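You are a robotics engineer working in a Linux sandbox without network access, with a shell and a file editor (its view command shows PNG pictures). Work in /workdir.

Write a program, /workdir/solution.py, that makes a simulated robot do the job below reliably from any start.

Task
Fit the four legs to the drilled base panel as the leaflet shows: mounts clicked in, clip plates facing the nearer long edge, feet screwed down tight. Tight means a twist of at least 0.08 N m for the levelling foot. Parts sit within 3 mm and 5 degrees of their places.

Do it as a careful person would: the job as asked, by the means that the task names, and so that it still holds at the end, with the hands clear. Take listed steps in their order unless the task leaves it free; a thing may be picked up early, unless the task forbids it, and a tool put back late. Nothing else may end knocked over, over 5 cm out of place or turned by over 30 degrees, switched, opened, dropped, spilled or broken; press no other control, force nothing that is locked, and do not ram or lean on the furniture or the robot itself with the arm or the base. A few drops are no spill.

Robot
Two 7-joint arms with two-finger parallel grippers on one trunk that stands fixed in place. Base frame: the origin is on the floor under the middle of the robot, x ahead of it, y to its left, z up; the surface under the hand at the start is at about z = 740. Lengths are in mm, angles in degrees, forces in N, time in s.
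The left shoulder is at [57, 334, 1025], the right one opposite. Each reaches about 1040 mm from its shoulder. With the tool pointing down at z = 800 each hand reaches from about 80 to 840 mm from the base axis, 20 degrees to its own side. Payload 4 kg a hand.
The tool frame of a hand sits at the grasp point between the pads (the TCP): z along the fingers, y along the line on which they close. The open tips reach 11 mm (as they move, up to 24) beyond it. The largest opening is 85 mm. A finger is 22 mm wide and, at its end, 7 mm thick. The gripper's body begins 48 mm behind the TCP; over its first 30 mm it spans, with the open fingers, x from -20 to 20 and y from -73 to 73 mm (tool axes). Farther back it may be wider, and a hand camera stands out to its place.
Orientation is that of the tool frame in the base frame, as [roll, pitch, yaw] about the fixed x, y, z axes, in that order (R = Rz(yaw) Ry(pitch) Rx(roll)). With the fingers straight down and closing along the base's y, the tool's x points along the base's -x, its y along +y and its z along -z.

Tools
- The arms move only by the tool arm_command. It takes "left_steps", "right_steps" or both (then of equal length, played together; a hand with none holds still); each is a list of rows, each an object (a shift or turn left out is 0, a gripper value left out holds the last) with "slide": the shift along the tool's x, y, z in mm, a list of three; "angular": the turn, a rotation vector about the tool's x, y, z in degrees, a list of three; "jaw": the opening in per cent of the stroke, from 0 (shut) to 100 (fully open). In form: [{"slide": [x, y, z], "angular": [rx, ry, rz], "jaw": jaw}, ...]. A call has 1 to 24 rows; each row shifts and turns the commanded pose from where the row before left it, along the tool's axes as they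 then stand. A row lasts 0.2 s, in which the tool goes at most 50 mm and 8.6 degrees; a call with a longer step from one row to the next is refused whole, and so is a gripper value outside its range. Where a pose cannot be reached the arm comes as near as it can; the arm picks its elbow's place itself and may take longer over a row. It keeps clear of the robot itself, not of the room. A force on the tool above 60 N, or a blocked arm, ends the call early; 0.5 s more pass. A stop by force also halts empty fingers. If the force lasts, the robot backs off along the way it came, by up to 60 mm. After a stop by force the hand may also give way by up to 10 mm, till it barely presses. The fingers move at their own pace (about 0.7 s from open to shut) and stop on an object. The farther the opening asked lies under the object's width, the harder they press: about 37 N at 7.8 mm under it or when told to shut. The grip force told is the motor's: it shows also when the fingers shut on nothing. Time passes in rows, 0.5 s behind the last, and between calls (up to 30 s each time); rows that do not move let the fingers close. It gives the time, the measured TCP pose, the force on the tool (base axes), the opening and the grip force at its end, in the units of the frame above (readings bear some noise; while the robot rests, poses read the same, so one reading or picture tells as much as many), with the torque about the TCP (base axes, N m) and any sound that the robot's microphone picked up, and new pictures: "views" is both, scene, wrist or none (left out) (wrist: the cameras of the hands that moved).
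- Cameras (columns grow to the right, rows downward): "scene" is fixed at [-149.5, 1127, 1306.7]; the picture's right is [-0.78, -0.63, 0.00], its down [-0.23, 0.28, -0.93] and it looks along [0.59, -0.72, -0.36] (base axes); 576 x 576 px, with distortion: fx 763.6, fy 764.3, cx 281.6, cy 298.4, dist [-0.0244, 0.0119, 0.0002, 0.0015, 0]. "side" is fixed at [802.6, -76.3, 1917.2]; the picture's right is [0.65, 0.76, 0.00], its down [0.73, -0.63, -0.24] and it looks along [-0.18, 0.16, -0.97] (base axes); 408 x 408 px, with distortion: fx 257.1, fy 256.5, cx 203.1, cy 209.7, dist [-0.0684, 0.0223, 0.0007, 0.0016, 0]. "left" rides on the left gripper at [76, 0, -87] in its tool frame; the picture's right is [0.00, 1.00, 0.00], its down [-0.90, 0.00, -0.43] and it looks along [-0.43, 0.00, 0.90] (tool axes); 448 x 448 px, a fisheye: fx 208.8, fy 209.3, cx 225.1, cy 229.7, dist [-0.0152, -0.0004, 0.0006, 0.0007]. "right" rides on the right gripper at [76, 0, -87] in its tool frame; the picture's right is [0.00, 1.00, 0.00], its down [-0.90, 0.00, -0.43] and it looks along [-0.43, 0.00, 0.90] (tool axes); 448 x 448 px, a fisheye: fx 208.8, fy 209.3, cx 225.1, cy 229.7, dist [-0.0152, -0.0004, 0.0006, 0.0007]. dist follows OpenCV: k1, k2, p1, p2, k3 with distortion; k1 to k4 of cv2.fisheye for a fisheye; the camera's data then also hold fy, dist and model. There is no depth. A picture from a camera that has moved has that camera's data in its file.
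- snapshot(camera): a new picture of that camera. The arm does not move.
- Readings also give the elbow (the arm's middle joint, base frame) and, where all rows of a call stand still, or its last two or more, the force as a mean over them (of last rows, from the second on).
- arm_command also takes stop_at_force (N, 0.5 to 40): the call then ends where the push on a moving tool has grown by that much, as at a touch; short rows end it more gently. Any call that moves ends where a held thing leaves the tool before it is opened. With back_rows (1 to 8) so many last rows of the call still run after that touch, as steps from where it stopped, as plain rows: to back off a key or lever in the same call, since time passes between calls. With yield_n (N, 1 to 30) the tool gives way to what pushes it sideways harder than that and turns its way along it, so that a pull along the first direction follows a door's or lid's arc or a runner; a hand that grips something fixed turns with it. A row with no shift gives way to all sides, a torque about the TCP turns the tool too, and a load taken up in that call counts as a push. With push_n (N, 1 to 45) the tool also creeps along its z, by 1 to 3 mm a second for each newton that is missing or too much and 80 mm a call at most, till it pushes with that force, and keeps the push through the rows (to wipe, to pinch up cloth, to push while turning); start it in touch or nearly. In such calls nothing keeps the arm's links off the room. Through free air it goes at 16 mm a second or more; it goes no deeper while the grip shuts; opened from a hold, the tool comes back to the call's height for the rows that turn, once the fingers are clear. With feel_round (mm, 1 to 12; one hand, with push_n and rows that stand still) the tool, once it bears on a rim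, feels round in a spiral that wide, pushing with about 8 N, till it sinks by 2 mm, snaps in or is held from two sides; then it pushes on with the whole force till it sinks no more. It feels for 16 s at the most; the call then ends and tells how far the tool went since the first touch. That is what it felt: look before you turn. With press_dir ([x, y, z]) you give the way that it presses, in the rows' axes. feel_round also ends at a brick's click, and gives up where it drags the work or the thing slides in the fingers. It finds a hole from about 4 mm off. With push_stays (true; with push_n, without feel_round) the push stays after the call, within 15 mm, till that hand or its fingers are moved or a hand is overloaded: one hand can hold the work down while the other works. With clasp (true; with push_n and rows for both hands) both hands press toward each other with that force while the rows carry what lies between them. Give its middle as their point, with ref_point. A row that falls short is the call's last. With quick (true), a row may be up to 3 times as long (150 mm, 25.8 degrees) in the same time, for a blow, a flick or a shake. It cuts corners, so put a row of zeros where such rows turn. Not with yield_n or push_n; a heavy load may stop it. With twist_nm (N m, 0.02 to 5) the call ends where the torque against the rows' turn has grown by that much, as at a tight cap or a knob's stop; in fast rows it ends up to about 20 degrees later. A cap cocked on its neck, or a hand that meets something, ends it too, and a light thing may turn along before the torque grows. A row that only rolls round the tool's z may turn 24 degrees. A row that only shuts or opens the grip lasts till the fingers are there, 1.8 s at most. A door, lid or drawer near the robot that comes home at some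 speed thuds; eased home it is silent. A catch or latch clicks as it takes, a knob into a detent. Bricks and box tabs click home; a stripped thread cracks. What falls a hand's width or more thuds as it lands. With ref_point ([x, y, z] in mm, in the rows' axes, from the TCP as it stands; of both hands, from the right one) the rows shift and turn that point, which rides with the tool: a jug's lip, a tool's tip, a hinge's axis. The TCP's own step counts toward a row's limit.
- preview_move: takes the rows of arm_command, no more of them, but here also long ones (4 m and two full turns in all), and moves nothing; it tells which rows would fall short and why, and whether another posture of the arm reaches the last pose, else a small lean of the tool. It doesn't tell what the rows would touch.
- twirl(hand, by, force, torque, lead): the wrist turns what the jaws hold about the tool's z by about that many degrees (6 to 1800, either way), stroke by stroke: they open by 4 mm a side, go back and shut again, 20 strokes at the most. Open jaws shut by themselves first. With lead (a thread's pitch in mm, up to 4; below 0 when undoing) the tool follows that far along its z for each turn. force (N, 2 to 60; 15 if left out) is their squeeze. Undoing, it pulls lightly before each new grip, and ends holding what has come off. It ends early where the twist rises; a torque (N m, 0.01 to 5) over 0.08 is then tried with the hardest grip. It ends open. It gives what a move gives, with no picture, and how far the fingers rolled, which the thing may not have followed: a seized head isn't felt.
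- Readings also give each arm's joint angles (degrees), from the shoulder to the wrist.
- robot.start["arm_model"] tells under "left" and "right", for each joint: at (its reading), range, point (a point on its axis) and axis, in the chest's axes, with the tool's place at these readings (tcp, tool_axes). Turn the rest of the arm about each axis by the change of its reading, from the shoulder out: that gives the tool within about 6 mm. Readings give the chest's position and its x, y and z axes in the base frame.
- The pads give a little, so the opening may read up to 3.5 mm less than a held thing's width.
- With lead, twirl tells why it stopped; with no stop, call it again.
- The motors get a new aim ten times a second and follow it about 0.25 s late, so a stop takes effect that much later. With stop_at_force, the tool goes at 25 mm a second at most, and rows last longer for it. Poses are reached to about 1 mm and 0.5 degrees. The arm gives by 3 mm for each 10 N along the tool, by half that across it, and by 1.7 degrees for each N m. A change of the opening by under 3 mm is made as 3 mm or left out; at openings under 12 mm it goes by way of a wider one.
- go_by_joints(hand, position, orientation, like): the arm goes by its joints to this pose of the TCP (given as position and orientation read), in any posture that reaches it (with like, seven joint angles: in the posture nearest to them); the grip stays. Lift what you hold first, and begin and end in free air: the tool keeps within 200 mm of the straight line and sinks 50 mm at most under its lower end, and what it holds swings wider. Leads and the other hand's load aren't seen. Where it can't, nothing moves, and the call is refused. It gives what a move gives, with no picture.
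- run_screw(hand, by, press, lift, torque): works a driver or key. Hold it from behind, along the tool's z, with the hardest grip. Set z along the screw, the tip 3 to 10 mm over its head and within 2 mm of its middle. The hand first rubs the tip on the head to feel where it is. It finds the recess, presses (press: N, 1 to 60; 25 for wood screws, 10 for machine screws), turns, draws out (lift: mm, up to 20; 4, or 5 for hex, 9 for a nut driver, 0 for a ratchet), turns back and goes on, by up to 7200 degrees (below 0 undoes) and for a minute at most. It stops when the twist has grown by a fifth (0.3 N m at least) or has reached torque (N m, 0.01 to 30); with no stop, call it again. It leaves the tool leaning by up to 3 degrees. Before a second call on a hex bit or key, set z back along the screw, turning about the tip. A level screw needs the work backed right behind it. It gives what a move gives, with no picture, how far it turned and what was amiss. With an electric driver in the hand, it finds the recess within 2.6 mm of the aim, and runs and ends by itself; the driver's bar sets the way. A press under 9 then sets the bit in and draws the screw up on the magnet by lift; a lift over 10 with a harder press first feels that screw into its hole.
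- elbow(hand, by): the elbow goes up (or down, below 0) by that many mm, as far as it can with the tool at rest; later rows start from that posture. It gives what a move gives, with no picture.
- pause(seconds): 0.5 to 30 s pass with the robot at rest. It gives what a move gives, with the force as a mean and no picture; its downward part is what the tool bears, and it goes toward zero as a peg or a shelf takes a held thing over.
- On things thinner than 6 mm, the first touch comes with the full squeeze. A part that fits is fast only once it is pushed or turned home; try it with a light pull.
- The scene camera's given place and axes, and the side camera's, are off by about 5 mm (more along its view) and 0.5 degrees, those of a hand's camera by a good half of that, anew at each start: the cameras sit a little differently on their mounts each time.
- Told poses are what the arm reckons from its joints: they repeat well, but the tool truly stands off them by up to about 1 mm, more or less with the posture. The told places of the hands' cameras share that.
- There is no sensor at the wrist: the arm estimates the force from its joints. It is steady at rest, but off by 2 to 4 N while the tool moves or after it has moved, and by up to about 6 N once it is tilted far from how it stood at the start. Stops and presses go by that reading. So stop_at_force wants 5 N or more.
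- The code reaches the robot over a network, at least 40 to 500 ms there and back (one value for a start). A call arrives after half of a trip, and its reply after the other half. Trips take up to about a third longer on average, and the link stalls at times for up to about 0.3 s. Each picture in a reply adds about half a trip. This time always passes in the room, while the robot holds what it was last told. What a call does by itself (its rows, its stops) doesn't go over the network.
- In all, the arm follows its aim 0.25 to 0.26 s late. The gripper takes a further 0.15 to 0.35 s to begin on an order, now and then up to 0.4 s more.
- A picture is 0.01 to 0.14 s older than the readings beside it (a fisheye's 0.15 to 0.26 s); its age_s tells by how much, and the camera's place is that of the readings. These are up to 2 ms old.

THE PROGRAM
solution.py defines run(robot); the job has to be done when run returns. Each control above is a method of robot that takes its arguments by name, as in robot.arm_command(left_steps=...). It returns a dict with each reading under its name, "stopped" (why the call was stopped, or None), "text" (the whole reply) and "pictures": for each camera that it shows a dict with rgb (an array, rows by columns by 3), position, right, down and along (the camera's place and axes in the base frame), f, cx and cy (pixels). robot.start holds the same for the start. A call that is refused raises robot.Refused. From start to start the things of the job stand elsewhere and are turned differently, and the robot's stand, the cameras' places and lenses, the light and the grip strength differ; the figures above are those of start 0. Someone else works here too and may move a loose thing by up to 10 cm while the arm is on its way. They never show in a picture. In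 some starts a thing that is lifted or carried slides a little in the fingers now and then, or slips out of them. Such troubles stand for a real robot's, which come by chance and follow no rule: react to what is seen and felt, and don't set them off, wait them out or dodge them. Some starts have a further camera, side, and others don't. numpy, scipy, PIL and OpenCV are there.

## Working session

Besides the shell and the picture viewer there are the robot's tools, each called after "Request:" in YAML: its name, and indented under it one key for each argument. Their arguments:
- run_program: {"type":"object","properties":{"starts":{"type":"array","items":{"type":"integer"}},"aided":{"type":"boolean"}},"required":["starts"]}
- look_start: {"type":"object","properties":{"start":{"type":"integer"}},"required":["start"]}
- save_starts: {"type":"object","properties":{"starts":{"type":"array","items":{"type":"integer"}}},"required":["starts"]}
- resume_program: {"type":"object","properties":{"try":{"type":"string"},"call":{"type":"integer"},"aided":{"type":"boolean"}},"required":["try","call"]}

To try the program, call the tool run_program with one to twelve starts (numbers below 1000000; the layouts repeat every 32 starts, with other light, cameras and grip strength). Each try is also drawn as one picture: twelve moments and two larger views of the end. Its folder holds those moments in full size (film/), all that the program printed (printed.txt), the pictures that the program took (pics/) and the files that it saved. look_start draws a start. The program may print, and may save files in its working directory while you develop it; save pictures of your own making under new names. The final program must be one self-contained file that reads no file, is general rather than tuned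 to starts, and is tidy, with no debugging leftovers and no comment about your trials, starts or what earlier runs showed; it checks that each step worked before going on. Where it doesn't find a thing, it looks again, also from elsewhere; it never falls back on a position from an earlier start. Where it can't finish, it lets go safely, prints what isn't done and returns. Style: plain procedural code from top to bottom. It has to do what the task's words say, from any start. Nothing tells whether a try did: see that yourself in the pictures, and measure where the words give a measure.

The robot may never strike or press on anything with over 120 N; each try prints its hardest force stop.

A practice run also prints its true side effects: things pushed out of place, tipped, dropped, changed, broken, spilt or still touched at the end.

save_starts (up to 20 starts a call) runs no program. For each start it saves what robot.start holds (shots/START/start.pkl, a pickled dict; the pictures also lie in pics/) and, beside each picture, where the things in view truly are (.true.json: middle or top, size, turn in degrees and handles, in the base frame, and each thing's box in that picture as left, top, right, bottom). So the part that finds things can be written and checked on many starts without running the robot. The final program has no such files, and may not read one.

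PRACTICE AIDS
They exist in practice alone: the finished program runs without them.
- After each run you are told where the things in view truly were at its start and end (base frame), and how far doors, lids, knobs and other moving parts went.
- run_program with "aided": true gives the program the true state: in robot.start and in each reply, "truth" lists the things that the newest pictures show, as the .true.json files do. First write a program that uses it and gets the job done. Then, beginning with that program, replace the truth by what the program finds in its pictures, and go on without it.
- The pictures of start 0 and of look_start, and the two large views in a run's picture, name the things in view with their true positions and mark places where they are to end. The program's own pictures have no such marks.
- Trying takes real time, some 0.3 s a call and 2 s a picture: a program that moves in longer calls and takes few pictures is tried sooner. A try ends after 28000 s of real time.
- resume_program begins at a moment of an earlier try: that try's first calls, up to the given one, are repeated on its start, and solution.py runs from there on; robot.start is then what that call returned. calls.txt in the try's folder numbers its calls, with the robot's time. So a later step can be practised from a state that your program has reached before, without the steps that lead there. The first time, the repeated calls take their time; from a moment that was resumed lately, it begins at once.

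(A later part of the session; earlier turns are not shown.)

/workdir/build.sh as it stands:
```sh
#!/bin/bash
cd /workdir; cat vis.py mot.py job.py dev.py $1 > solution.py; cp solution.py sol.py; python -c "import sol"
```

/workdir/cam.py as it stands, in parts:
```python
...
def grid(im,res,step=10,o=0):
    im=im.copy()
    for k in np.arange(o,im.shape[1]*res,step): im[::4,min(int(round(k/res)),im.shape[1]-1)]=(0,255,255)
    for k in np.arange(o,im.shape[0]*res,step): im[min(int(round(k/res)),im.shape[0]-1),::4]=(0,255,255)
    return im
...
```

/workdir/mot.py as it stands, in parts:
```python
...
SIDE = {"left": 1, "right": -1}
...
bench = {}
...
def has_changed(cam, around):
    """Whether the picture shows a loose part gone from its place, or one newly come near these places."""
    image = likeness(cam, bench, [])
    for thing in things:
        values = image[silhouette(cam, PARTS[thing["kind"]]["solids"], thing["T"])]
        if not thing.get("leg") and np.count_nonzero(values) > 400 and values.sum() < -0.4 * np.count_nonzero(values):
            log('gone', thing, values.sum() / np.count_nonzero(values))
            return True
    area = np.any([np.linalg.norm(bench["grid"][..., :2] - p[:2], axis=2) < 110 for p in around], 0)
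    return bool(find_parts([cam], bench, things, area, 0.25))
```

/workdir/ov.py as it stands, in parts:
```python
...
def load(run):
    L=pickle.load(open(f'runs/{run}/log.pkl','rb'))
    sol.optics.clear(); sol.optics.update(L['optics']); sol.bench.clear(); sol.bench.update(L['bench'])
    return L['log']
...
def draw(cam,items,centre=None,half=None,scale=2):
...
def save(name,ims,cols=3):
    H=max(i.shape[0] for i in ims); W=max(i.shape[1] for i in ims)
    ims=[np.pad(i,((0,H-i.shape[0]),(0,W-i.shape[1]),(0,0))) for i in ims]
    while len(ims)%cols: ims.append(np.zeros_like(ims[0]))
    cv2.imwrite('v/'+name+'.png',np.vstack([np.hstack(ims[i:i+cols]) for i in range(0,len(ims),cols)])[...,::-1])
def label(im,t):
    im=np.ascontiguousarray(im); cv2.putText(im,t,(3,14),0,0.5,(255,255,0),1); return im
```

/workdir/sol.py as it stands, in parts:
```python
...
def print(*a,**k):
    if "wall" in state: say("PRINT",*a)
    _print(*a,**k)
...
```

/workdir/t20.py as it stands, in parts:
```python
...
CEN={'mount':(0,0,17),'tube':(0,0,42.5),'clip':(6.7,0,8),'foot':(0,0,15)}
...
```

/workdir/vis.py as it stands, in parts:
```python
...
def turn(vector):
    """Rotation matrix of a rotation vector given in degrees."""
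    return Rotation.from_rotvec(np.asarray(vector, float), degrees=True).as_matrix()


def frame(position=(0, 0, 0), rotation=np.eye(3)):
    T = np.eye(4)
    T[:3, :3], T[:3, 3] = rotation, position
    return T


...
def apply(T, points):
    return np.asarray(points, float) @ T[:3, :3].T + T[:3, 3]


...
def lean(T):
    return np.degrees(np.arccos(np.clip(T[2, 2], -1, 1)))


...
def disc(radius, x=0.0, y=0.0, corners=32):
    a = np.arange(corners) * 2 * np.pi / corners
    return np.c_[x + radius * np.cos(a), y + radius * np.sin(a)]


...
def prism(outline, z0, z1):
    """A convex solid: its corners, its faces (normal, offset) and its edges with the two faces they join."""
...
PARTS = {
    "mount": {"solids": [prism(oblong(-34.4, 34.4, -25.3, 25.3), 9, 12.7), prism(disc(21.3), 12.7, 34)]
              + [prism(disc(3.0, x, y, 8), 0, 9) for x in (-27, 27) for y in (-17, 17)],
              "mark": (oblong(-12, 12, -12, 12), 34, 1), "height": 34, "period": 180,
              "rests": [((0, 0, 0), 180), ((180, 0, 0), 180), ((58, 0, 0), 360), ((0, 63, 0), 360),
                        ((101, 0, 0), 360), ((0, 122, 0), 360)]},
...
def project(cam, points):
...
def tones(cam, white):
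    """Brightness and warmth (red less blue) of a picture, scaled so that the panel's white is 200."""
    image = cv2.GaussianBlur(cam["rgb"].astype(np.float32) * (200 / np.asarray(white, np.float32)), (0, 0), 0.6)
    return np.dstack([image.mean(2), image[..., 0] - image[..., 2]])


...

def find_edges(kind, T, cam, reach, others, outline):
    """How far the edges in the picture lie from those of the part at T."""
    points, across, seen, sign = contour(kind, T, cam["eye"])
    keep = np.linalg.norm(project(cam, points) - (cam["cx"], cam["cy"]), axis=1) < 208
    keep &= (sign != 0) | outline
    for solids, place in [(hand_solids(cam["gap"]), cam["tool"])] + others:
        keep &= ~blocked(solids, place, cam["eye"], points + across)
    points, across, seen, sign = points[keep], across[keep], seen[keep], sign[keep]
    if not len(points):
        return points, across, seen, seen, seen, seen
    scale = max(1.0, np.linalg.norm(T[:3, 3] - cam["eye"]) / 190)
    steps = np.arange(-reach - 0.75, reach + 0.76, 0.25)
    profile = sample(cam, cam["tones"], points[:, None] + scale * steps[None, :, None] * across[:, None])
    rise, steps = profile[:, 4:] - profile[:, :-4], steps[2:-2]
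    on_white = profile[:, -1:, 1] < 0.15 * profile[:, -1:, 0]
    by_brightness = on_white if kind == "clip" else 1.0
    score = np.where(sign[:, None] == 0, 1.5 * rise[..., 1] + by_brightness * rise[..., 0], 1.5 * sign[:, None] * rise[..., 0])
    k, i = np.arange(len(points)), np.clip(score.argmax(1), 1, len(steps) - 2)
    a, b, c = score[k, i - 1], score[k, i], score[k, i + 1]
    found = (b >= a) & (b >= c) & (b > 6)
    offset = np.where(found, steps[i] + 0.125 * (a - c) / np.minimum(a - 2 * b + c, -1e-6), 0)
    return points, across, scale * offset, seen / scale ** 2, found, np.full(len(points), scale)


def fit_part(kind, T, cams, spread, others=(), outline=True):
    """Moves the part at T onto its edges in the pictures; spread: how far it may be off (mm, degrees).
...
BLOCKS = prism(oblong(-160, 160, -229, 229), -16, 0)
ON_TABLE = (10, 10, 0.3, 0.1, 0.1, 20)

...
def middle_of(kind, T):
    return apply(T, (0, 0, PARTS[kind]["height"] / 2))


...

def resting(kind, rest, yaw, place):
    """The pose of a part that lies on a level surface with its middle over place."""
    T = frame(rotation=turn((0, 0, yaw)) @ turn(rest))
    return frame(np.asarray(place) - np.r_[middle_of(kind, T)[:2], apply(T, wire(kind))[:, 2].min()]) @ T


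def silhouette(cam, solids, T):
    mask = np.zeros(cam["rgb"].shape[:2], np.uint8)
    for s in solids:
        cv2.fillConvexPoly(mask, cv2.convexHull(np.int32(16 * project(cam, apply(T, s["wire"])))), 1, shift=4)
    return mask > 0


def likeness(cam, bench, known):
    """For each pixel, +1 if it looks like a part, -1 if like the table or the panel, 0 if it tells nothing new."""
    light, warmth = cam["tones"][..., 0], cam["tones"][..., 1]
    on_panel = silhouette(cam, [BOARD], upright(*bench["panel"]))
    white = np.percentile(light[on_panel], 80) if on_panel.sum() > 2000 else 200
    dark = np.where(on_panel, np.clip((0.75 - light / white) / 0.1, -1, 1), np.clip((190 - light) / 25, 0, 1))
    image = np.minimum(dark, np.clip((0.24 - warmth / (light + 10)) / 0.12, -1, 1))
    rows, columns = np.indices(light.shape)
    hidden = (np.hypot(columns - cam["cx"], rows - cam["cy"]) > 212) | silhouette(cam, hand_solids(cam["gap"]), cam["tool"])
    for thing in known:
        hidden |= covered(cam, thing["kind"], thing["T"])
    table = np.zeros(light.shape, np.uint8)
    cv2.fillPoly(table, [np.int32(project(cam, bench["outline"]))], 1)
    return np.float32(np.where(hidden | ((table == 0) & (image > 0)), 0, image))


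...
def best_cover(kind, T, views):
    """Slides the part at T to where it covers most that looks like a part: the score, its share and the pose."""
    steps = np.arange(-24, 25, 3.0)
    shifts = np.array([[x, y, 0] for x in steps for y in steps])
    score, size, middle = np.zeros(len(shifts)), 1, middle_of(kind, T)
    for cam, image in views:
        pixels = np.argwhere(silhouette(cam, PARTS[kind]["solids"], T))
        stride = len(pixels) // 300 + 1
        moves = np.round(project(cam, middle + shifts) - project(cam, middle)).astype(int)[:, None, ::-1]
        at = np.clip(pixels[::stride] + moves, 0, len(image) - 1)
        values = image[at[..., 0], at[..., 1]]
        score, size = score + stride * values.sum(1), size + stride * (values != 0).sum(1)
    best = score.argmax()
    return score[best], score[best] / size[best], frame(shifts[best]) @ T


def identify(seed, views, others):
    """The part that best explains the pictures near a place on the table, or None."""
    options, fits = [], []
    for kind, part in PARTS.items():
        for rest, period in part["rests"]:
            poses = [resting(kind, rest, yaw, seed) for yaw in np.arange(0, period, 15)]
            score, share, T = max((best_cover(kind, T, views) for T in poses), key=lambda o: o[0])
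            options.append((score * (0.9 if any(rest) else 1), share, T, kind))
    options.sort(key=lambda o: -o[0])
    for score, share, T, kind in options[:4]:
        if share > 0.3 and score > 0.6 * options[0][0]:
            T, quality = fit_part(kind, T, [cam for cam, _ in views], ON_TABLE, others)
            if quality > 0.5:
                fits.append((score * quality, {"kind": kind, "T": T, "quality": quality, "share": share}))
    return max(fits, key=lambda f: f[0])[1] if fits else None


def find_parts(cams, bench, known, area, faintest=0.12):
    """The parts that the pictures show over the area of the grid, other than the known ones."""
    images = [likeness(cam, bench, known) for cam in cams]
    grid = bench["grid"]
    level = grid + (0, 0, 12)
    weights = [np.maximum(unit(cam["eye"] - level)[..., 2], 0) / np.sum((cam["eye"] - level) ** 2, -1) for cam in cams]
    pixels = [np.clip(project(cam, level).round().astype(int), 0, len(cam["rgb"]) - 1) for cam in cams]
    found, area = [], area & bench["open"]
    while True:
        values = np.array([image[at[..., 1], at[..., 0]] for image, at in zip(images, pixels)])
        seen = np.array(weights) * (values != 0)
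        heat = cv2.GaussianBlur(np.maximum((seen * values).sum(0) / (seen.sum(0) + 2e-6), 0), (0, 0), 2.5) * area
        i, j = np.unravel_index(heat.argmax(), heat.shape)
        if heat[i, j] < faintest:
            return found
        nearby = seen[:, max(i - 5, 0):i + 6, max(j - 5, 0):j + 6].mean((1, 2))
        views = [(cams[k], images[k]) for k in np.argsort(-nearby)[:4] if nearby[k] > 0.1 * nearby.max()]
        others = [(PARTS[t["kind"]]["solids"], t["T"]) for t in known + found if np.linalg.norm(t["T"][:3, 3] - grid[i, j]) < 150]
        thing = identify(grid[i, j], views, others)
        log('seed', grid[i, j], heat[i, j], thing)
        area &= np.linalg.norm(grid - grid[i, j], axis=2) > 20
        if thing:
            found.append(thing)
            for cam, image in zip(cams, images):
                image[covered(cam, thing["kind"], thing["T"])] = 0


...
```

```bash
cd /workdir && cat > t26.py <<'EOF'
from ov import *
from t20 import CEN
NM={'leg mount':'mount','leg tube':'tube','kickboard clip':'clip','levelling foot':'foot'}
S=pickle.load(open('drops.pkl','rb'))
def match(x,things):
    c=[(np.linalg.norm(apply(t['T'],CEN[t['kind']])-x['centre']),t) for t in things]
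    return min(c,key=lambda c:c[0],default=(99,None))
if __name__=='__main__':
  logs={}; seen=set(); bad=[]; n=0; fp=0
  for i,s in enumerate(S):
    L=logs.setdefault(s['run'],None) or load('011_'+s['run']); logs={s['run']:L}
    nxt=next((e for e in L if e['time']>s['cams'][-1]['time']),None)
    if nxt is None: continue
    s['things']=nxt['things']
    fp+=sum(min(np.linalg.norm(apply(t['T'],CEN[t['kind']])-x['centre']) for x in s['truth'])>25 for t in nxt['things'] if SIDE[s['hand']]*(t['T'][1,3]-s['bench']['panel'][1])>-90)
    for x in s['truth']:
        if x['centre'][2]<700 or SIDE[s['hand']]*(x['centre'][1]-s['bench']['panel'][1])<-90: continue
        key=(s['run'],tuple(x['centre']))
        if key in seen: continue
        seen.add(key); d,t=match(x,nxt['things']); kind=NM[x['name']]
        dl=99 if t is None else min(abs(lean(t['T'])-x['tilt']),abs(180-lean(t['T'])-x['tilt']) if kind=='clip' else 99)
        ok=d<4 and t['kind']==kind and dl<6
        n+=bool(x['tilt'])
        if not ok: bad.append((i,x)); print(i,kind,[int(v) for v in x['centre']],x['tilt'],'->',(t['kind'],round(d),round(lean(t['T']))) if d<30 else None,end='; ')
  print('\n',n,'tilted',len(bad),'bad',fp,'false')
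  pickle.dump(bad,open('bad.pkl','wb'))
  ims=[]
  for i,x in bad:
    cams=sorted(S[i]['cams'],key=lambda c:np.linalg.norm(c['eye']-x['centre'])+300*(np.linalg.norm(project(c,x['centre'])-224)>150))
    im=draw(cams[0],[],np.array(x['centre']),36,2); ims.append(label((255*(im/255.)**0.7).astype(np.uint8),f"{i} {x['tilt']}"))
  save('a',ims,9)
EOF
OMP_NUM_THREADS=1 python t26.py
```

```text
1 foot [651, 270, 842] 48 -> None; 3 clip [558, 364, 756] 158 -> None; 4 tube [661, 260, 765] 70 -> None; 4 mount [574, 322, 761] 8 -> ('mount', 4, 0); 4 foot [693, 192, 771] 180 -> None; 9 foot [634, -168, 771] 0 -> None; 10 mount [549, -184, 766] 17 -> ('mount', 8, 180); 10 mount [609, -236, 759] 7 -> ('mount', 2, 0); 17 mount [527, 249, 765] 16 -> None; 18 mount [483, -222, 763] 21 -> None; 23 mount [667, 310, 764] 157 -> None; 24 foot [482, 310, 765] 30 -> ('foot', 11, 0); 26 foot [484, 310, 764] 30 -> ('foot', 9, 42); 28 mount [626, 293, 774] 29 -> None; 28 mount [665, 319, 765] 153 -> None; 33 clip [465, -231, 757] 25 -> ('clip', 9, 0); 35 mount [464, -145, 765] 17 -> None; 41 clip [706, 327, 748] 0 -> None; 41 foot [683, 282, 763] 160 -> None; Traceback (most recent call last):
  File "/workdir/t26.py", line 15, in <module>
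    fp+=sum(min(np.linalg.norm(apply(t['T'],CEN[t['kind']])-x['centre']) for x in s['truth'])>25 for t in nxt['things'] if SIDE[s['hand']]*(t['T'][1,3]-s['bench']['panel'][1])>-90)
        ~~~^^^^^^^^^^^^^^^^^^^^^^^^^^^^^^^^^^^^^^^^^^^^^^^^^^^^^^^^^^^^^^^^^^^^^^^^^^^^^^^^^^^^^^^^^^^^^^^^^^^^^^^^^^^^^^^^^^^^^^^^^^^^^^^^^^^^^^^^^^^^^^^^^^^^^^^^^^^^^^^^^^^^^^^^^
  File "/workdir/t26.py", line 15, in <genexpr>
    fp+=sum(min(np.linalg.norm(apply(t['T'],CEN[t['kind']])-x['centre']) for x in s['truth'])>25 for t in nxt['things'] if SIDE[s['hand']]*(t['T'][1,3]-s['bench']['panel'][1])>-90)
            ~~~^^^^^^^^^^^^^^^^^^^^^^^^^^^^^^^^^^^^^^^^^^^^^^^^^^^^^^^^^^^^^^^^^^^^^^^^^^^^^^
ValueError: min() iterable argument is empty
```

View /workdir/v/a.png

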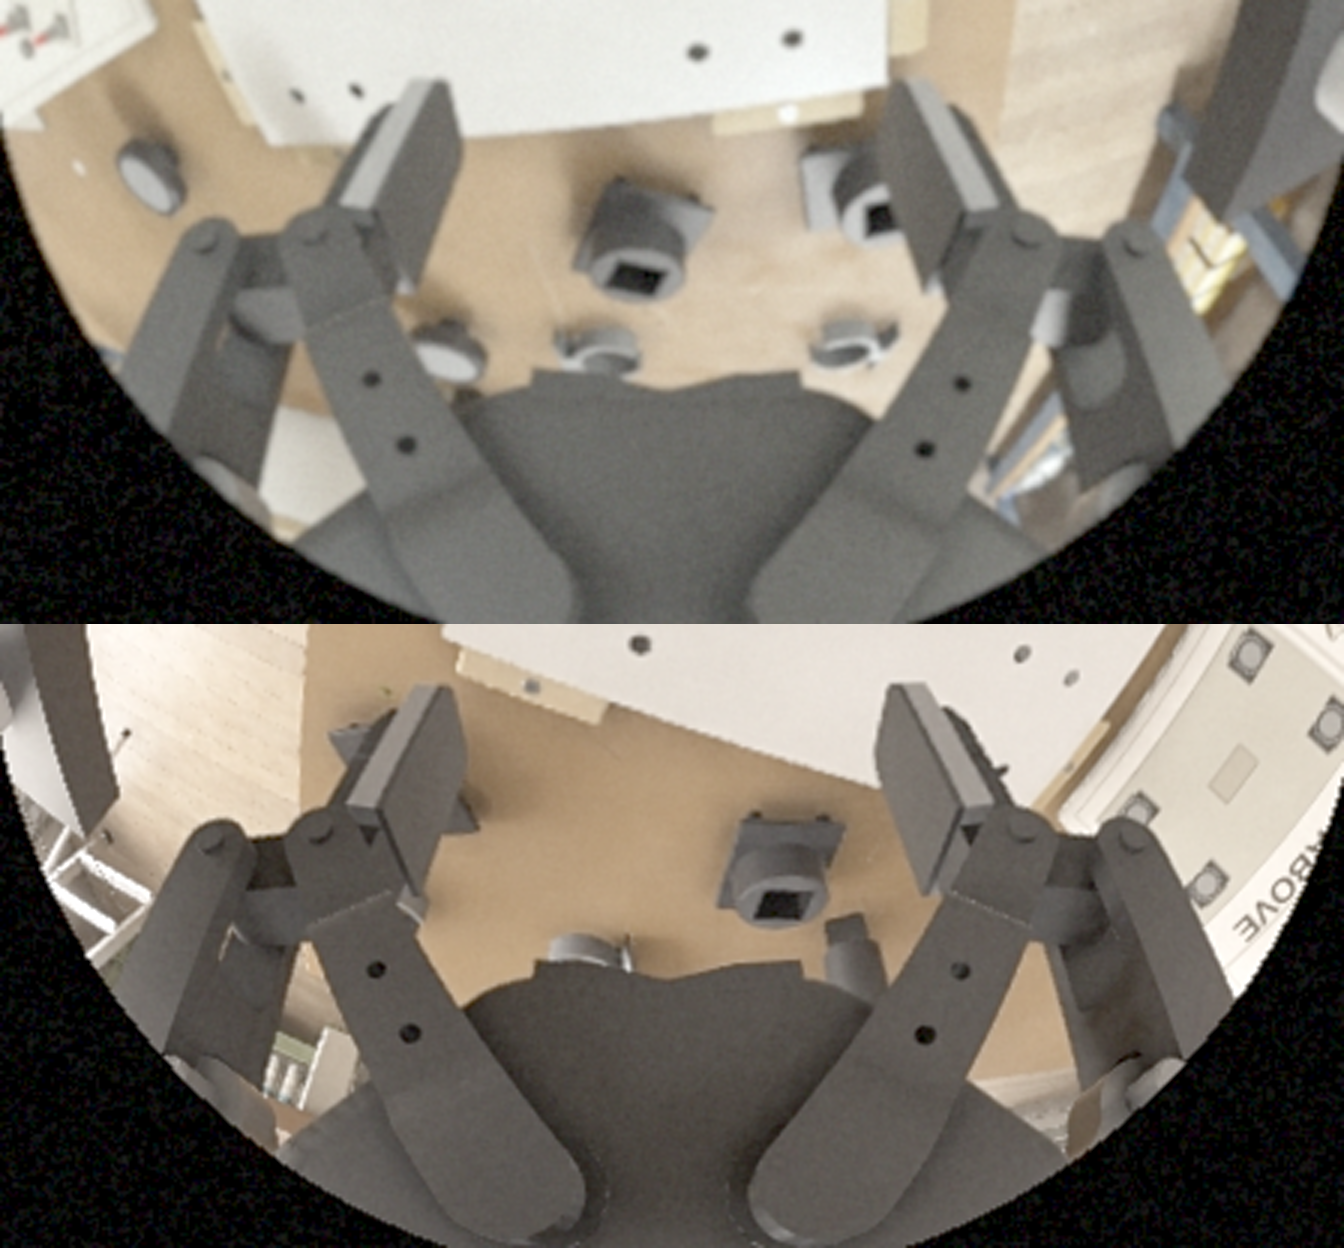

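```bash
cd /workdir && python - <<'EOF'
import pickle
S=pickle.load(open('drops.pkl','rb'))
for s in S:
    for c in s['cams']:
        for k in ('tones','truth','things'): c.pop(k,None)
S2=[]
last={}
for s in S:
    s['bench']=last.setdefault(s['run'],s['bench'])
pickle.dump(S,open('drops.pkl','wb'))
EOF
sed -i "s/    if nxt is None: continue/    if nxt is None or not s['truth']: continue/" t26.py; OMP_NUM_THREADS=1 python t26.py | tr ';' '\n' | tail -n +20 | tr '\n' ';'; ls -la drops.pkl
```

```text
 46 mount [508, 152, 781] 19 -> None; 50 mount [506, 155, 777] 14 -> None; 62 clip [537, 345, 748] 180 -> None; 62 mount [498, 334, 765] 14 -> None; 63 mount [624, -140, 764] 28 -> None; 64 mount [629, -141, 764] 28 -> None; 64 foot [563, -155, 764] 158 -> None; 75 clip [634, -367, 748] 0 -> ('foot', 8, 0); ; 64 tilted 27 bad 0 false;-rw-r--r-- 1 agent agent 291197086 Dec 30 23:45 drops.pkl
```

View /workdir/v/a.png

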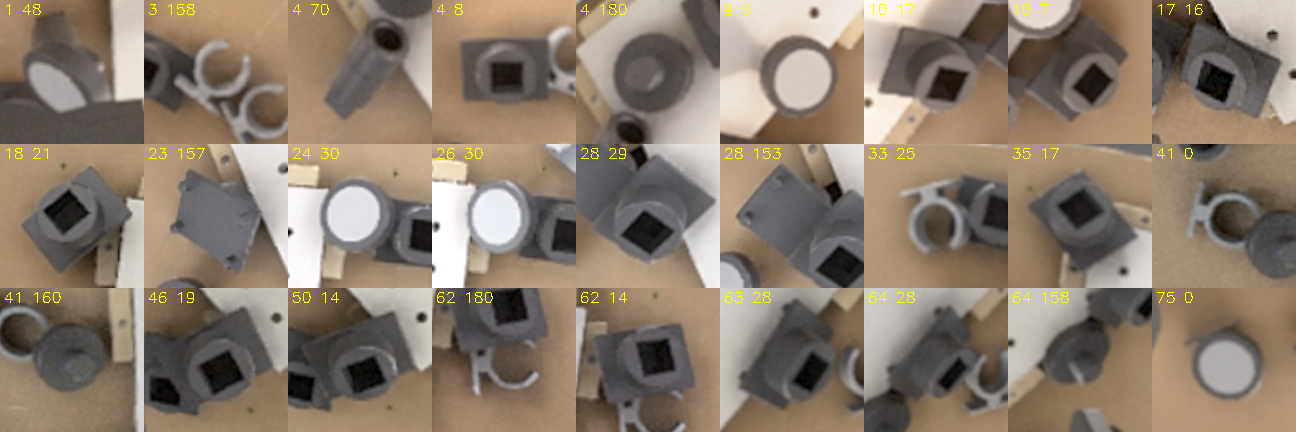

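```bash
cd /workdir && OMP_NUM_THREADS=1 python - <<'EOF'
from t20 import *
data=pickle.load(open('close.pkl','rb'))
ims=[]
for tag,kinds in (('aim',('clip',)),('check',('clip',)),('check',('foot','tube'))):
    for d in [d for d in data if d['tag']==tag and d['kind'] in kinds][-6:][:4]:
        im=draw(d['cam'],[(d['kind'],d['T'],(255,0,0))] if tag=='aim' else [],apply(d['T'],CEN[d['kind']]),55,3)
        ims.append(label((255*(im/255.)**0.7).astype(np.uint8),d['name']+' '+tag))
save('a',ims,4)
EOF
```

```text
(no output)
```

View /workdir/v/a.png

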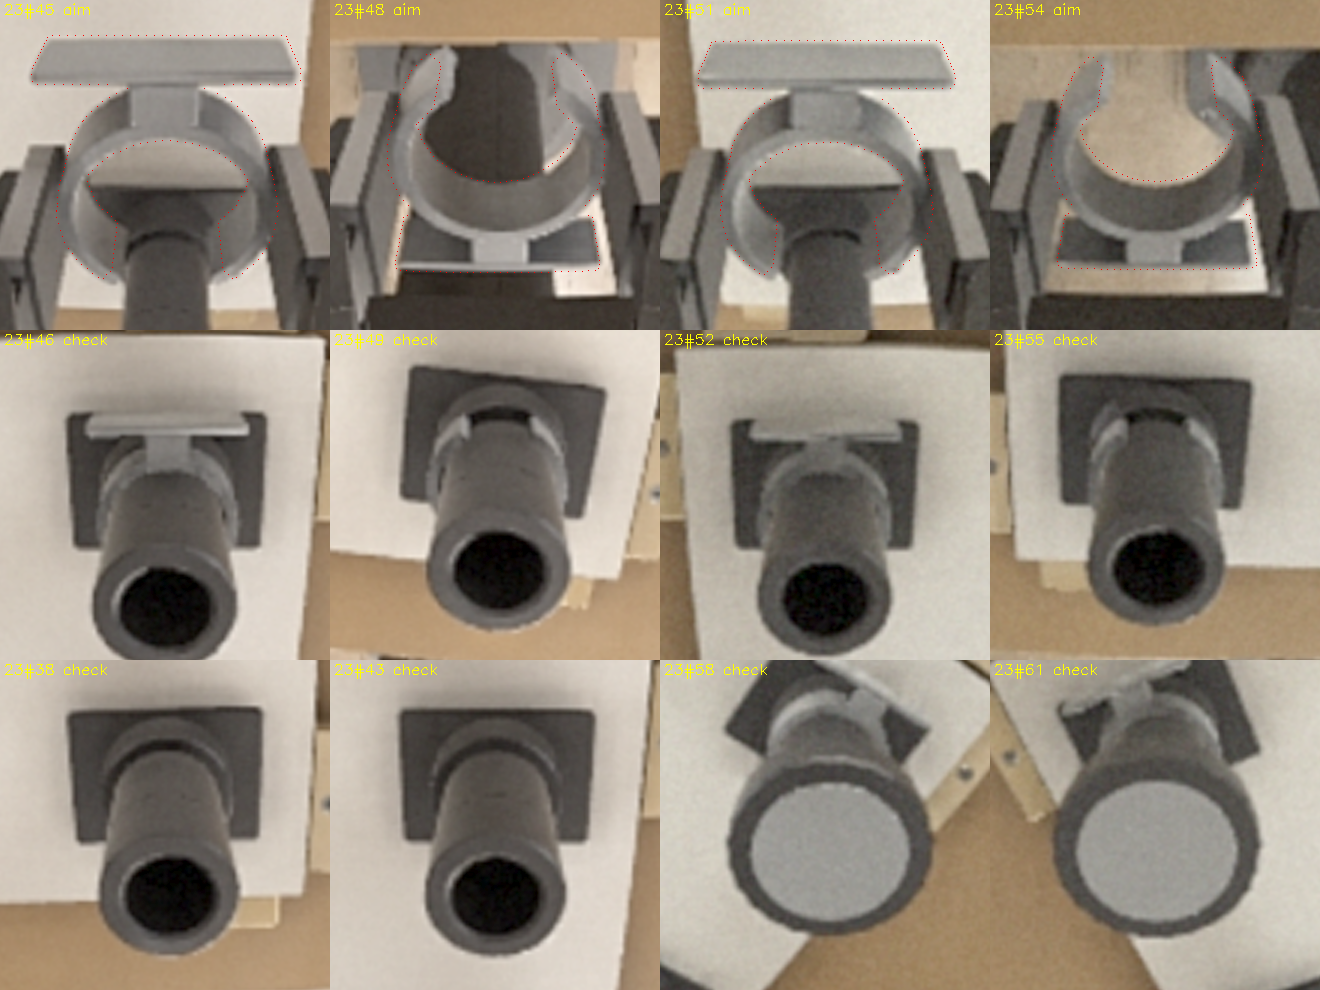

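```bash
cd /workdir && python - <<'EOF'
s=open('vis.py').read()
s=s.replace('''    found = (b >= a) & (b >= c) & (b > 6)
    offset = np.where(found, steps[i] + 0.125 * (a - c) / np.minimum(a - 2 * b + c, -1e-6), 0)
    return points, across, scale * offset, seen / scale ** 2, found, np.full(len(points), scale)
''','''    found = (b >= a) & (b >= c) & (b > 6)
    offset = np.where(found, steps[i] + 0.125 * (a - c) / np.minimum(a - 2 * b + c, -1e-6), 0)
    return points, across, scale * offset, seen / scale ** 2, found * np.minimum(b / CLEAR, 1), np.full(len(points), scale)
''')
s=s.replace("def find_edges(","CLEAR = 16\n\n\ndef find_edges(")
s=s.replace('''def resting(kind, rest, yaw, place):
    """The pose of a part that lies on a level surface with its middle over place."""
    T = frame(rotation=turn((0, 0, yaw)) @ turn(rest))
''','''def resting(kind, rotation, place):
    """The pose of a part, turned like this, that touches a level surface with its middle over place."""
    T = frame(rotation=rotation)
''')
a=s.index("def identify("); b=s.index("def find_parts(")
s=s[:a]+'''def ranked(candidates, views):
    """The candidates (kind, pose, weight), each slid to its best place, best first and without the poor ones."""
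    options = []
    for kind, T, weight in candidates:
        score, share, T = best_cover(kind, T, views)
        options.append({"kind": kind, "T": T, "score": score * weight, "share": share})
    best = max(o["score"] for o in options)
    return sorted((o for o in options if o["share"] > 0.3 and o["score"] > 0.6 * best), key=lambda o: -o["score"])


def fitted(option, views, others, spreads):
    T, quality = option["T"], 0.0
    for spread in spreads:
        T, quality = fit_part(option["kind"], T, [cam for cam, _ in views], spread, others)
    return dict(option, T=T, quality=quality)


def identify(seed, views, others, panel, askew):
    """The part that best explains the pictures near a place, or None; those of the kinds askew may lean on something."""
    options = []
    for kind, part in PARTS.items():
        for rest, period in part["rests"]:
            poses = [resting(kind, turn((0, 0, yaw)) @ turn(rest), seed) for yaw in np.arange(0, period, 15)]
            options += ranked([(kind, T, 0.9 if any(rest) else 1) for T in poses], views)[:1]
    options.sort(key=lambda o: -o["score"])
    fits = [fitted(o, views, others, [ON_TABLE]) for o in options[:4] if o["score"] > 0.6 * options[0]["score"]]
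    if all(f["quality"] < SURE for f in fits):
        tips = [turn((0, 0, way)) @ (angle, 0, 0) for angle in (14, 28) for way in range(0, 360, 60)] + [(0, 0, 0)]
        for o in [o for o in options if o["kind"] in askew][:4]:
            place = middle_of(o["kind"], o["T"])[:2]
            poses = [resting(o["kind"], turn(tip) @ o["T"][:3, :3], (*place, panel[2] - low)) for tip in tips for low in (2, 16)]
            for leaning in ranked([(o["kind"], T, 1) for T in poses], views)[:3]:
                fit = fitted(leaning, views, others, [FREE, FREE])
                fits.append(dict(fit, quality=fit["quality"] - 0.08))
    return max((f for f in fits if f["quality"] > LEAST), key=lambda f: f["score"] * f["quality"] ** 2, default=None)


'''+s[b:]
s=s.replace("ON_TABLE = (10, 10, 0.3, 0.1, 0.1, 20)","ON_TABLE, FREE = (10, 10, 0.3, 0.1, 0.1, 20), (10, 10, 10, 20, 20, 20)\nSURE, LEAST = 0.78, 0.5")
s=s.replace("def find_parts(cams, bench, known, area, faintest=0.12):","def find_parts(cams, bench, known, area, askew=(), faintest=0.12):")
s=s.replace("thing = identify(grid[i, j], views, others)","thing = identify(grid[i, j], views, others, bench[\"panel\"], askew)")
open('vis.py','w').write(s)
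EOF
sed -i 's/find_parts(\[cam\], bench, things, area, 0.25)/find_parts([cam], bench, things, area, faintest=0.25)/' mot.py; ./build.sh; cat > t27.py <<'EOF'
from t26 import *
import time
from multiprocessing import Pool
sol.log=lambda *a:None
bad=pickle.load(open('bad.pkl','rb'))
def prep(s):
    return [dict(c,tones=tones(c,s['optics'][c['hand']]['white'])) for c in s['cams']]
def one(b):
    i,x=b; s=S[i]; cams=prep(s); B=s['bench']; t0=time.time()
    d=np.linalg.norm(B['grid'][...,:2]-x['centre'][:2],axis=2); kind=NM[x['name']]
    first=find_parts(cams,B,[],d<90); known=[t for t in first if t['quality']>sol.SURE-(0.13 if t['kind']=='clip' else 0)]
    t1=time.time()
    f=known+find_parts(cams,B,known,d<60,tuple(PARTS))
    d,t=match(x,f)
    dl=99 if t is None else min(abs(lean(t['T'])-x['tilt']),abs(180-lean(t['T'])-x['tilt']) if kind=='clip' else 99)
    fp=[(t['kind'],round(t['quality'],2)) for t in f if min(np.linalg.norm(apply(t['T'],CEN[t['kind']])-y['centre']) for y in s['truth'])>12]
    ok=d<4 and t['kind']==kind and dl<6
    return ok,f"{i} {kind[0]}{x['tilt']} "+(f"{'ok' if ok else 'BAD '+t['kind']} d{d:.0f} l{dl:.0f} q{t['quality']:.2f}" if d<30 else 'NONE')+(f" fp{fp}" if fp else '')+f" {time.time()-t1:.0f}s"
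if __name__=='__main__':
    with Pool(2) as p: R=p.map(one,bad,1)
    print(sum(r[0] for r in R),len(R),'; '.join(r[1] for r in R))
EOF
time OMP_NUM_THREADS=1 python t27.py
```

```text
Still running in the background as job /tmp/bash_jobs.1000/846874b885a8 (pid 4145).
```

```bash
cat /tmp/bash_jobs.1000/846874b885a8/stdout /tmp/bash_jobs.1000/846874b885a8/stderr
```

```text
23 27 1 f48 NONE 4s; 3 c158 ok d1 l0 q0.51 12s; 4 t70 ok d1 l0 q0.67 68s; 4 m8 ok d1 l0 q0.82 22s; 4 f180 ok d1 l2 q0.83 116s; 9 f0 NONE fp[('clip', 0.69)] 12s; 10 m17 ok d1 l0 q0.73 43s; 10 m7 ok d1 l1 q0.70 33s; 17 m16 ok d1 l1 q0.69 7s; 18 m21 ok d1 l0 q0.68 5s; 23 m157 ok d1 l2 q0.71 6s; 24 f30 ok d0 l0 q0.83 5s; 26 f30 ok d1 l0 q0.74 5s; 28 m29 ok d1 l1 q0.82 9s; 28 m153 ok d2 l0 q0.50 9s; 33 c25 ok d2 l1 q0.55 10s; 35 m17 ok d1 l1 q0.71 28s; 41 c0 NONE 80s; 41 f160 ok d1 l5 q0.60 55s; 46 m19 ok d1 l0 q0.64 fp[('foot', 0.64)] 11s; 50 m14 ok d0 l0 q0.78 9s; 62 c180 ok d2 l0 q0.66 12s; 62 m14 ok d1 l1 q0.68 12s; 63 m28 ok d1 l0 q0.82 10s; 64 m28 ok d0 l0 q0.73 fp[('clip', 0.58)] 13s; 64 f158 ok d2 l2 q0.67 fp[('clip', 0.52)] 12s; 75 c0 BAD foot d8 l0 q0.92 0s

real	12m37.473s
user	24m17.214s
sys	0m1.274s
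```

```bash
cd /workdir && python - <<'EOF'
s=open('vis.py').read()
s=s.replace('''    dark = np.where(on_panel, np.clip((0.75 - light / white) / 0.1, -1, 1), np.clip((190 - light) / 25, 0, 1))
''','''    around = cv2.morphologyEx(light, cv2.MORPH_CLOSE, np.ones((13, 13)))
    on_white = np.maximum(np.interp(light / white, (0.4, 0.55, 0.7, 0.85), (1, -0.2, -0.2, -1)), (0.82 - light / (around + 1)) / 0.08)
    dark = np.where(on_panel, np.minimum(on_white, 1), np.clip((190 - light) / 25, 0, 1))
''')
s=s.replace('''        pixels = np.argwhere(silhouette(cam, PARTS[kind]["solids"], T))
        stride = len(pixels) // 300 + 1
        moves = np.round(project(cam, middle + shifts) - project(cam, middle)).astype(int)[:, None, ::-1]
        at = np.clip(pixels[::stride] + moves, 0, len(image) - 1)
        values = image[at[..., 0], at[..., 1]]
''','''        pixels = cv2.findNonZero(np.uint8(silhouette(cam, PARTS[kind]["solids"], T)))
        if pixels is None:
            continue
        stride = len(pixels) // 200 + 1
        pixels = pixels[::stride, 0]
        at = np.clip(pixels + np.int32(np.round(project(cam, middle + shifts) - project(cam, middle)))[:, None], 0, len(image) - 1)
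        values = image[at[..., 1], at[..., 0]]
        if kind == "foot" and T[:3, 2] @ (cam["eye"] - middle) > 0:
            pale = silhouette(cam, [GLIDE], T)[pixels[:, 1], pixels[:, 0]]
            values[:, pale] = np.maximum(values[:, pale], 0)
''')
s=s.replace("ON_TABLE, FREE =","GLIDE = prism(disc(20.1, corners=12), 29.5, 30)\nON_TABLE, FREE =")
open('vis.py','w').write(s)
EOF
./build.sh; cat > t28.py <<'EOF'
from t27 import *
import cProfile
def one(i):
    s=S[i]
    if not s['truth']: return None
    cams=prep(s); B=s['bench']; t0=time.time(); seeds=[]
    sol.log=lambda w,*a: seeds.append(a)
    out=SIDE[s['hand']]*(B['grid'][...,1]-B['panel'][1])
    f=find_parts(cams,B,[],out>-110)
    res=[]
    for t in f:
        x=min(s['truth'],key=lambda y:np.linalg.norm(apply(t['T'],CEN[t['kind']])-y['centre'])); d=np.linalg.norm(apply(t['T'],CEN[t['kind']])-x['centre'])
        dl=min(abs(lean(t['T'])-x['tilt']),abs(180-lean(t['T'])-x['tilt']) if t['kind']=='clip' else 99)
        res.append((t['kind'],d<4 and dl<6 and NM[x['name']]==t['kind'],t['quality'],t['share'],x['tilt'],i))
    miss=[(i,NM[x['name']][0],x['tilt']) for x in s['truth'] if x['centre'][2]>700 and SIDE[s['hand']]*(x['centre'][1]-B['panel'][1])>-90 and match(x,f)[0]>15]
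    false=[round(float(h),2) for p,h,t in seeds if t is None and min(np.linalg.norm(p[:2]-np.array(y['centre'][:2])) for y in s['truth'])>38]
    return res,miss,false,time.time()-t0
if __name__=='__main__':
    with Pool(2) as p: R=[r for r in p.map(one,[4,9,10,16,21,27,34,41,45,52,57,63,68,75],1) if r]
    res=sum((r[0] for r in R),[])
    for k in PARTS: print(k,'good q',np.percentile([r[2] for r in res if r[0]==k and r[1]],[0,5,25,50]).round(2),'share',np.percentile([r[3] for r in res if r[0]==k and r[1]],[0,5,50]).round(2),'bad',[(round(r[2],2),round(float(r[3]),2),r[4],r[5]) for r in res if r[0]==k and not r[1]])
    print('miss',sum((r[1] for r in R),[])); print('false seeds',sum((r[2] for r in R),[])); print([round(r[3]) for r in R])
EOF
time OMP_NUM_THREADS=1 python t28.py
```

```text
mount good q [0.77 0.78 0.84 0.88] share [0.48 0.61 0.8 ] bad [(0.75, 0.78, 8, 4), (0.66, 0.48, 7, 10)]
tube good q [0.56 0.68 0.83 0.88] share [0.35 0.35 0.61] bad []
foot good q [0.82 0.85 0.91 0.96] share [0.49 0.55 0.67] bad [(0.5, 0.82, 30, 27)]
clip good q [0.53 0.57 0.66 0.71] share [0.53 0.54 0.67] bad []
miss [(4, 't', 70), (10, 'm', 17), (21, 'm', 21), (27, 'm', 157), (34, 'c', 25), (41, 't', 90), (41, 'c', 0), (41, 'f', 160), (63, 'm', 28)]
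false seeds [0.37, 0.24, 0.24, 0.18, 0.12, 0.22, 0.16, 0.13, 0.29, 0.22, 0.19, 0.21, 0.16, 0.14, 0.13, 0.35, 0.3, 0.26, 0.19, 0.18, 0.14, 0.18, 0.17, 0.16, 0.14, 0.12, 0.19, 0.14, 0.27, 0.17, 0.13, 0.2, 0.18, 0.14, 0.13, 0.13, 0.12]
[51, 15, 35, 11, 28, 34, 19, 56, 14, 17, 33, 11, 15]
real	2m57.981s
user	5m38.582s
sys	0m0.437s
```

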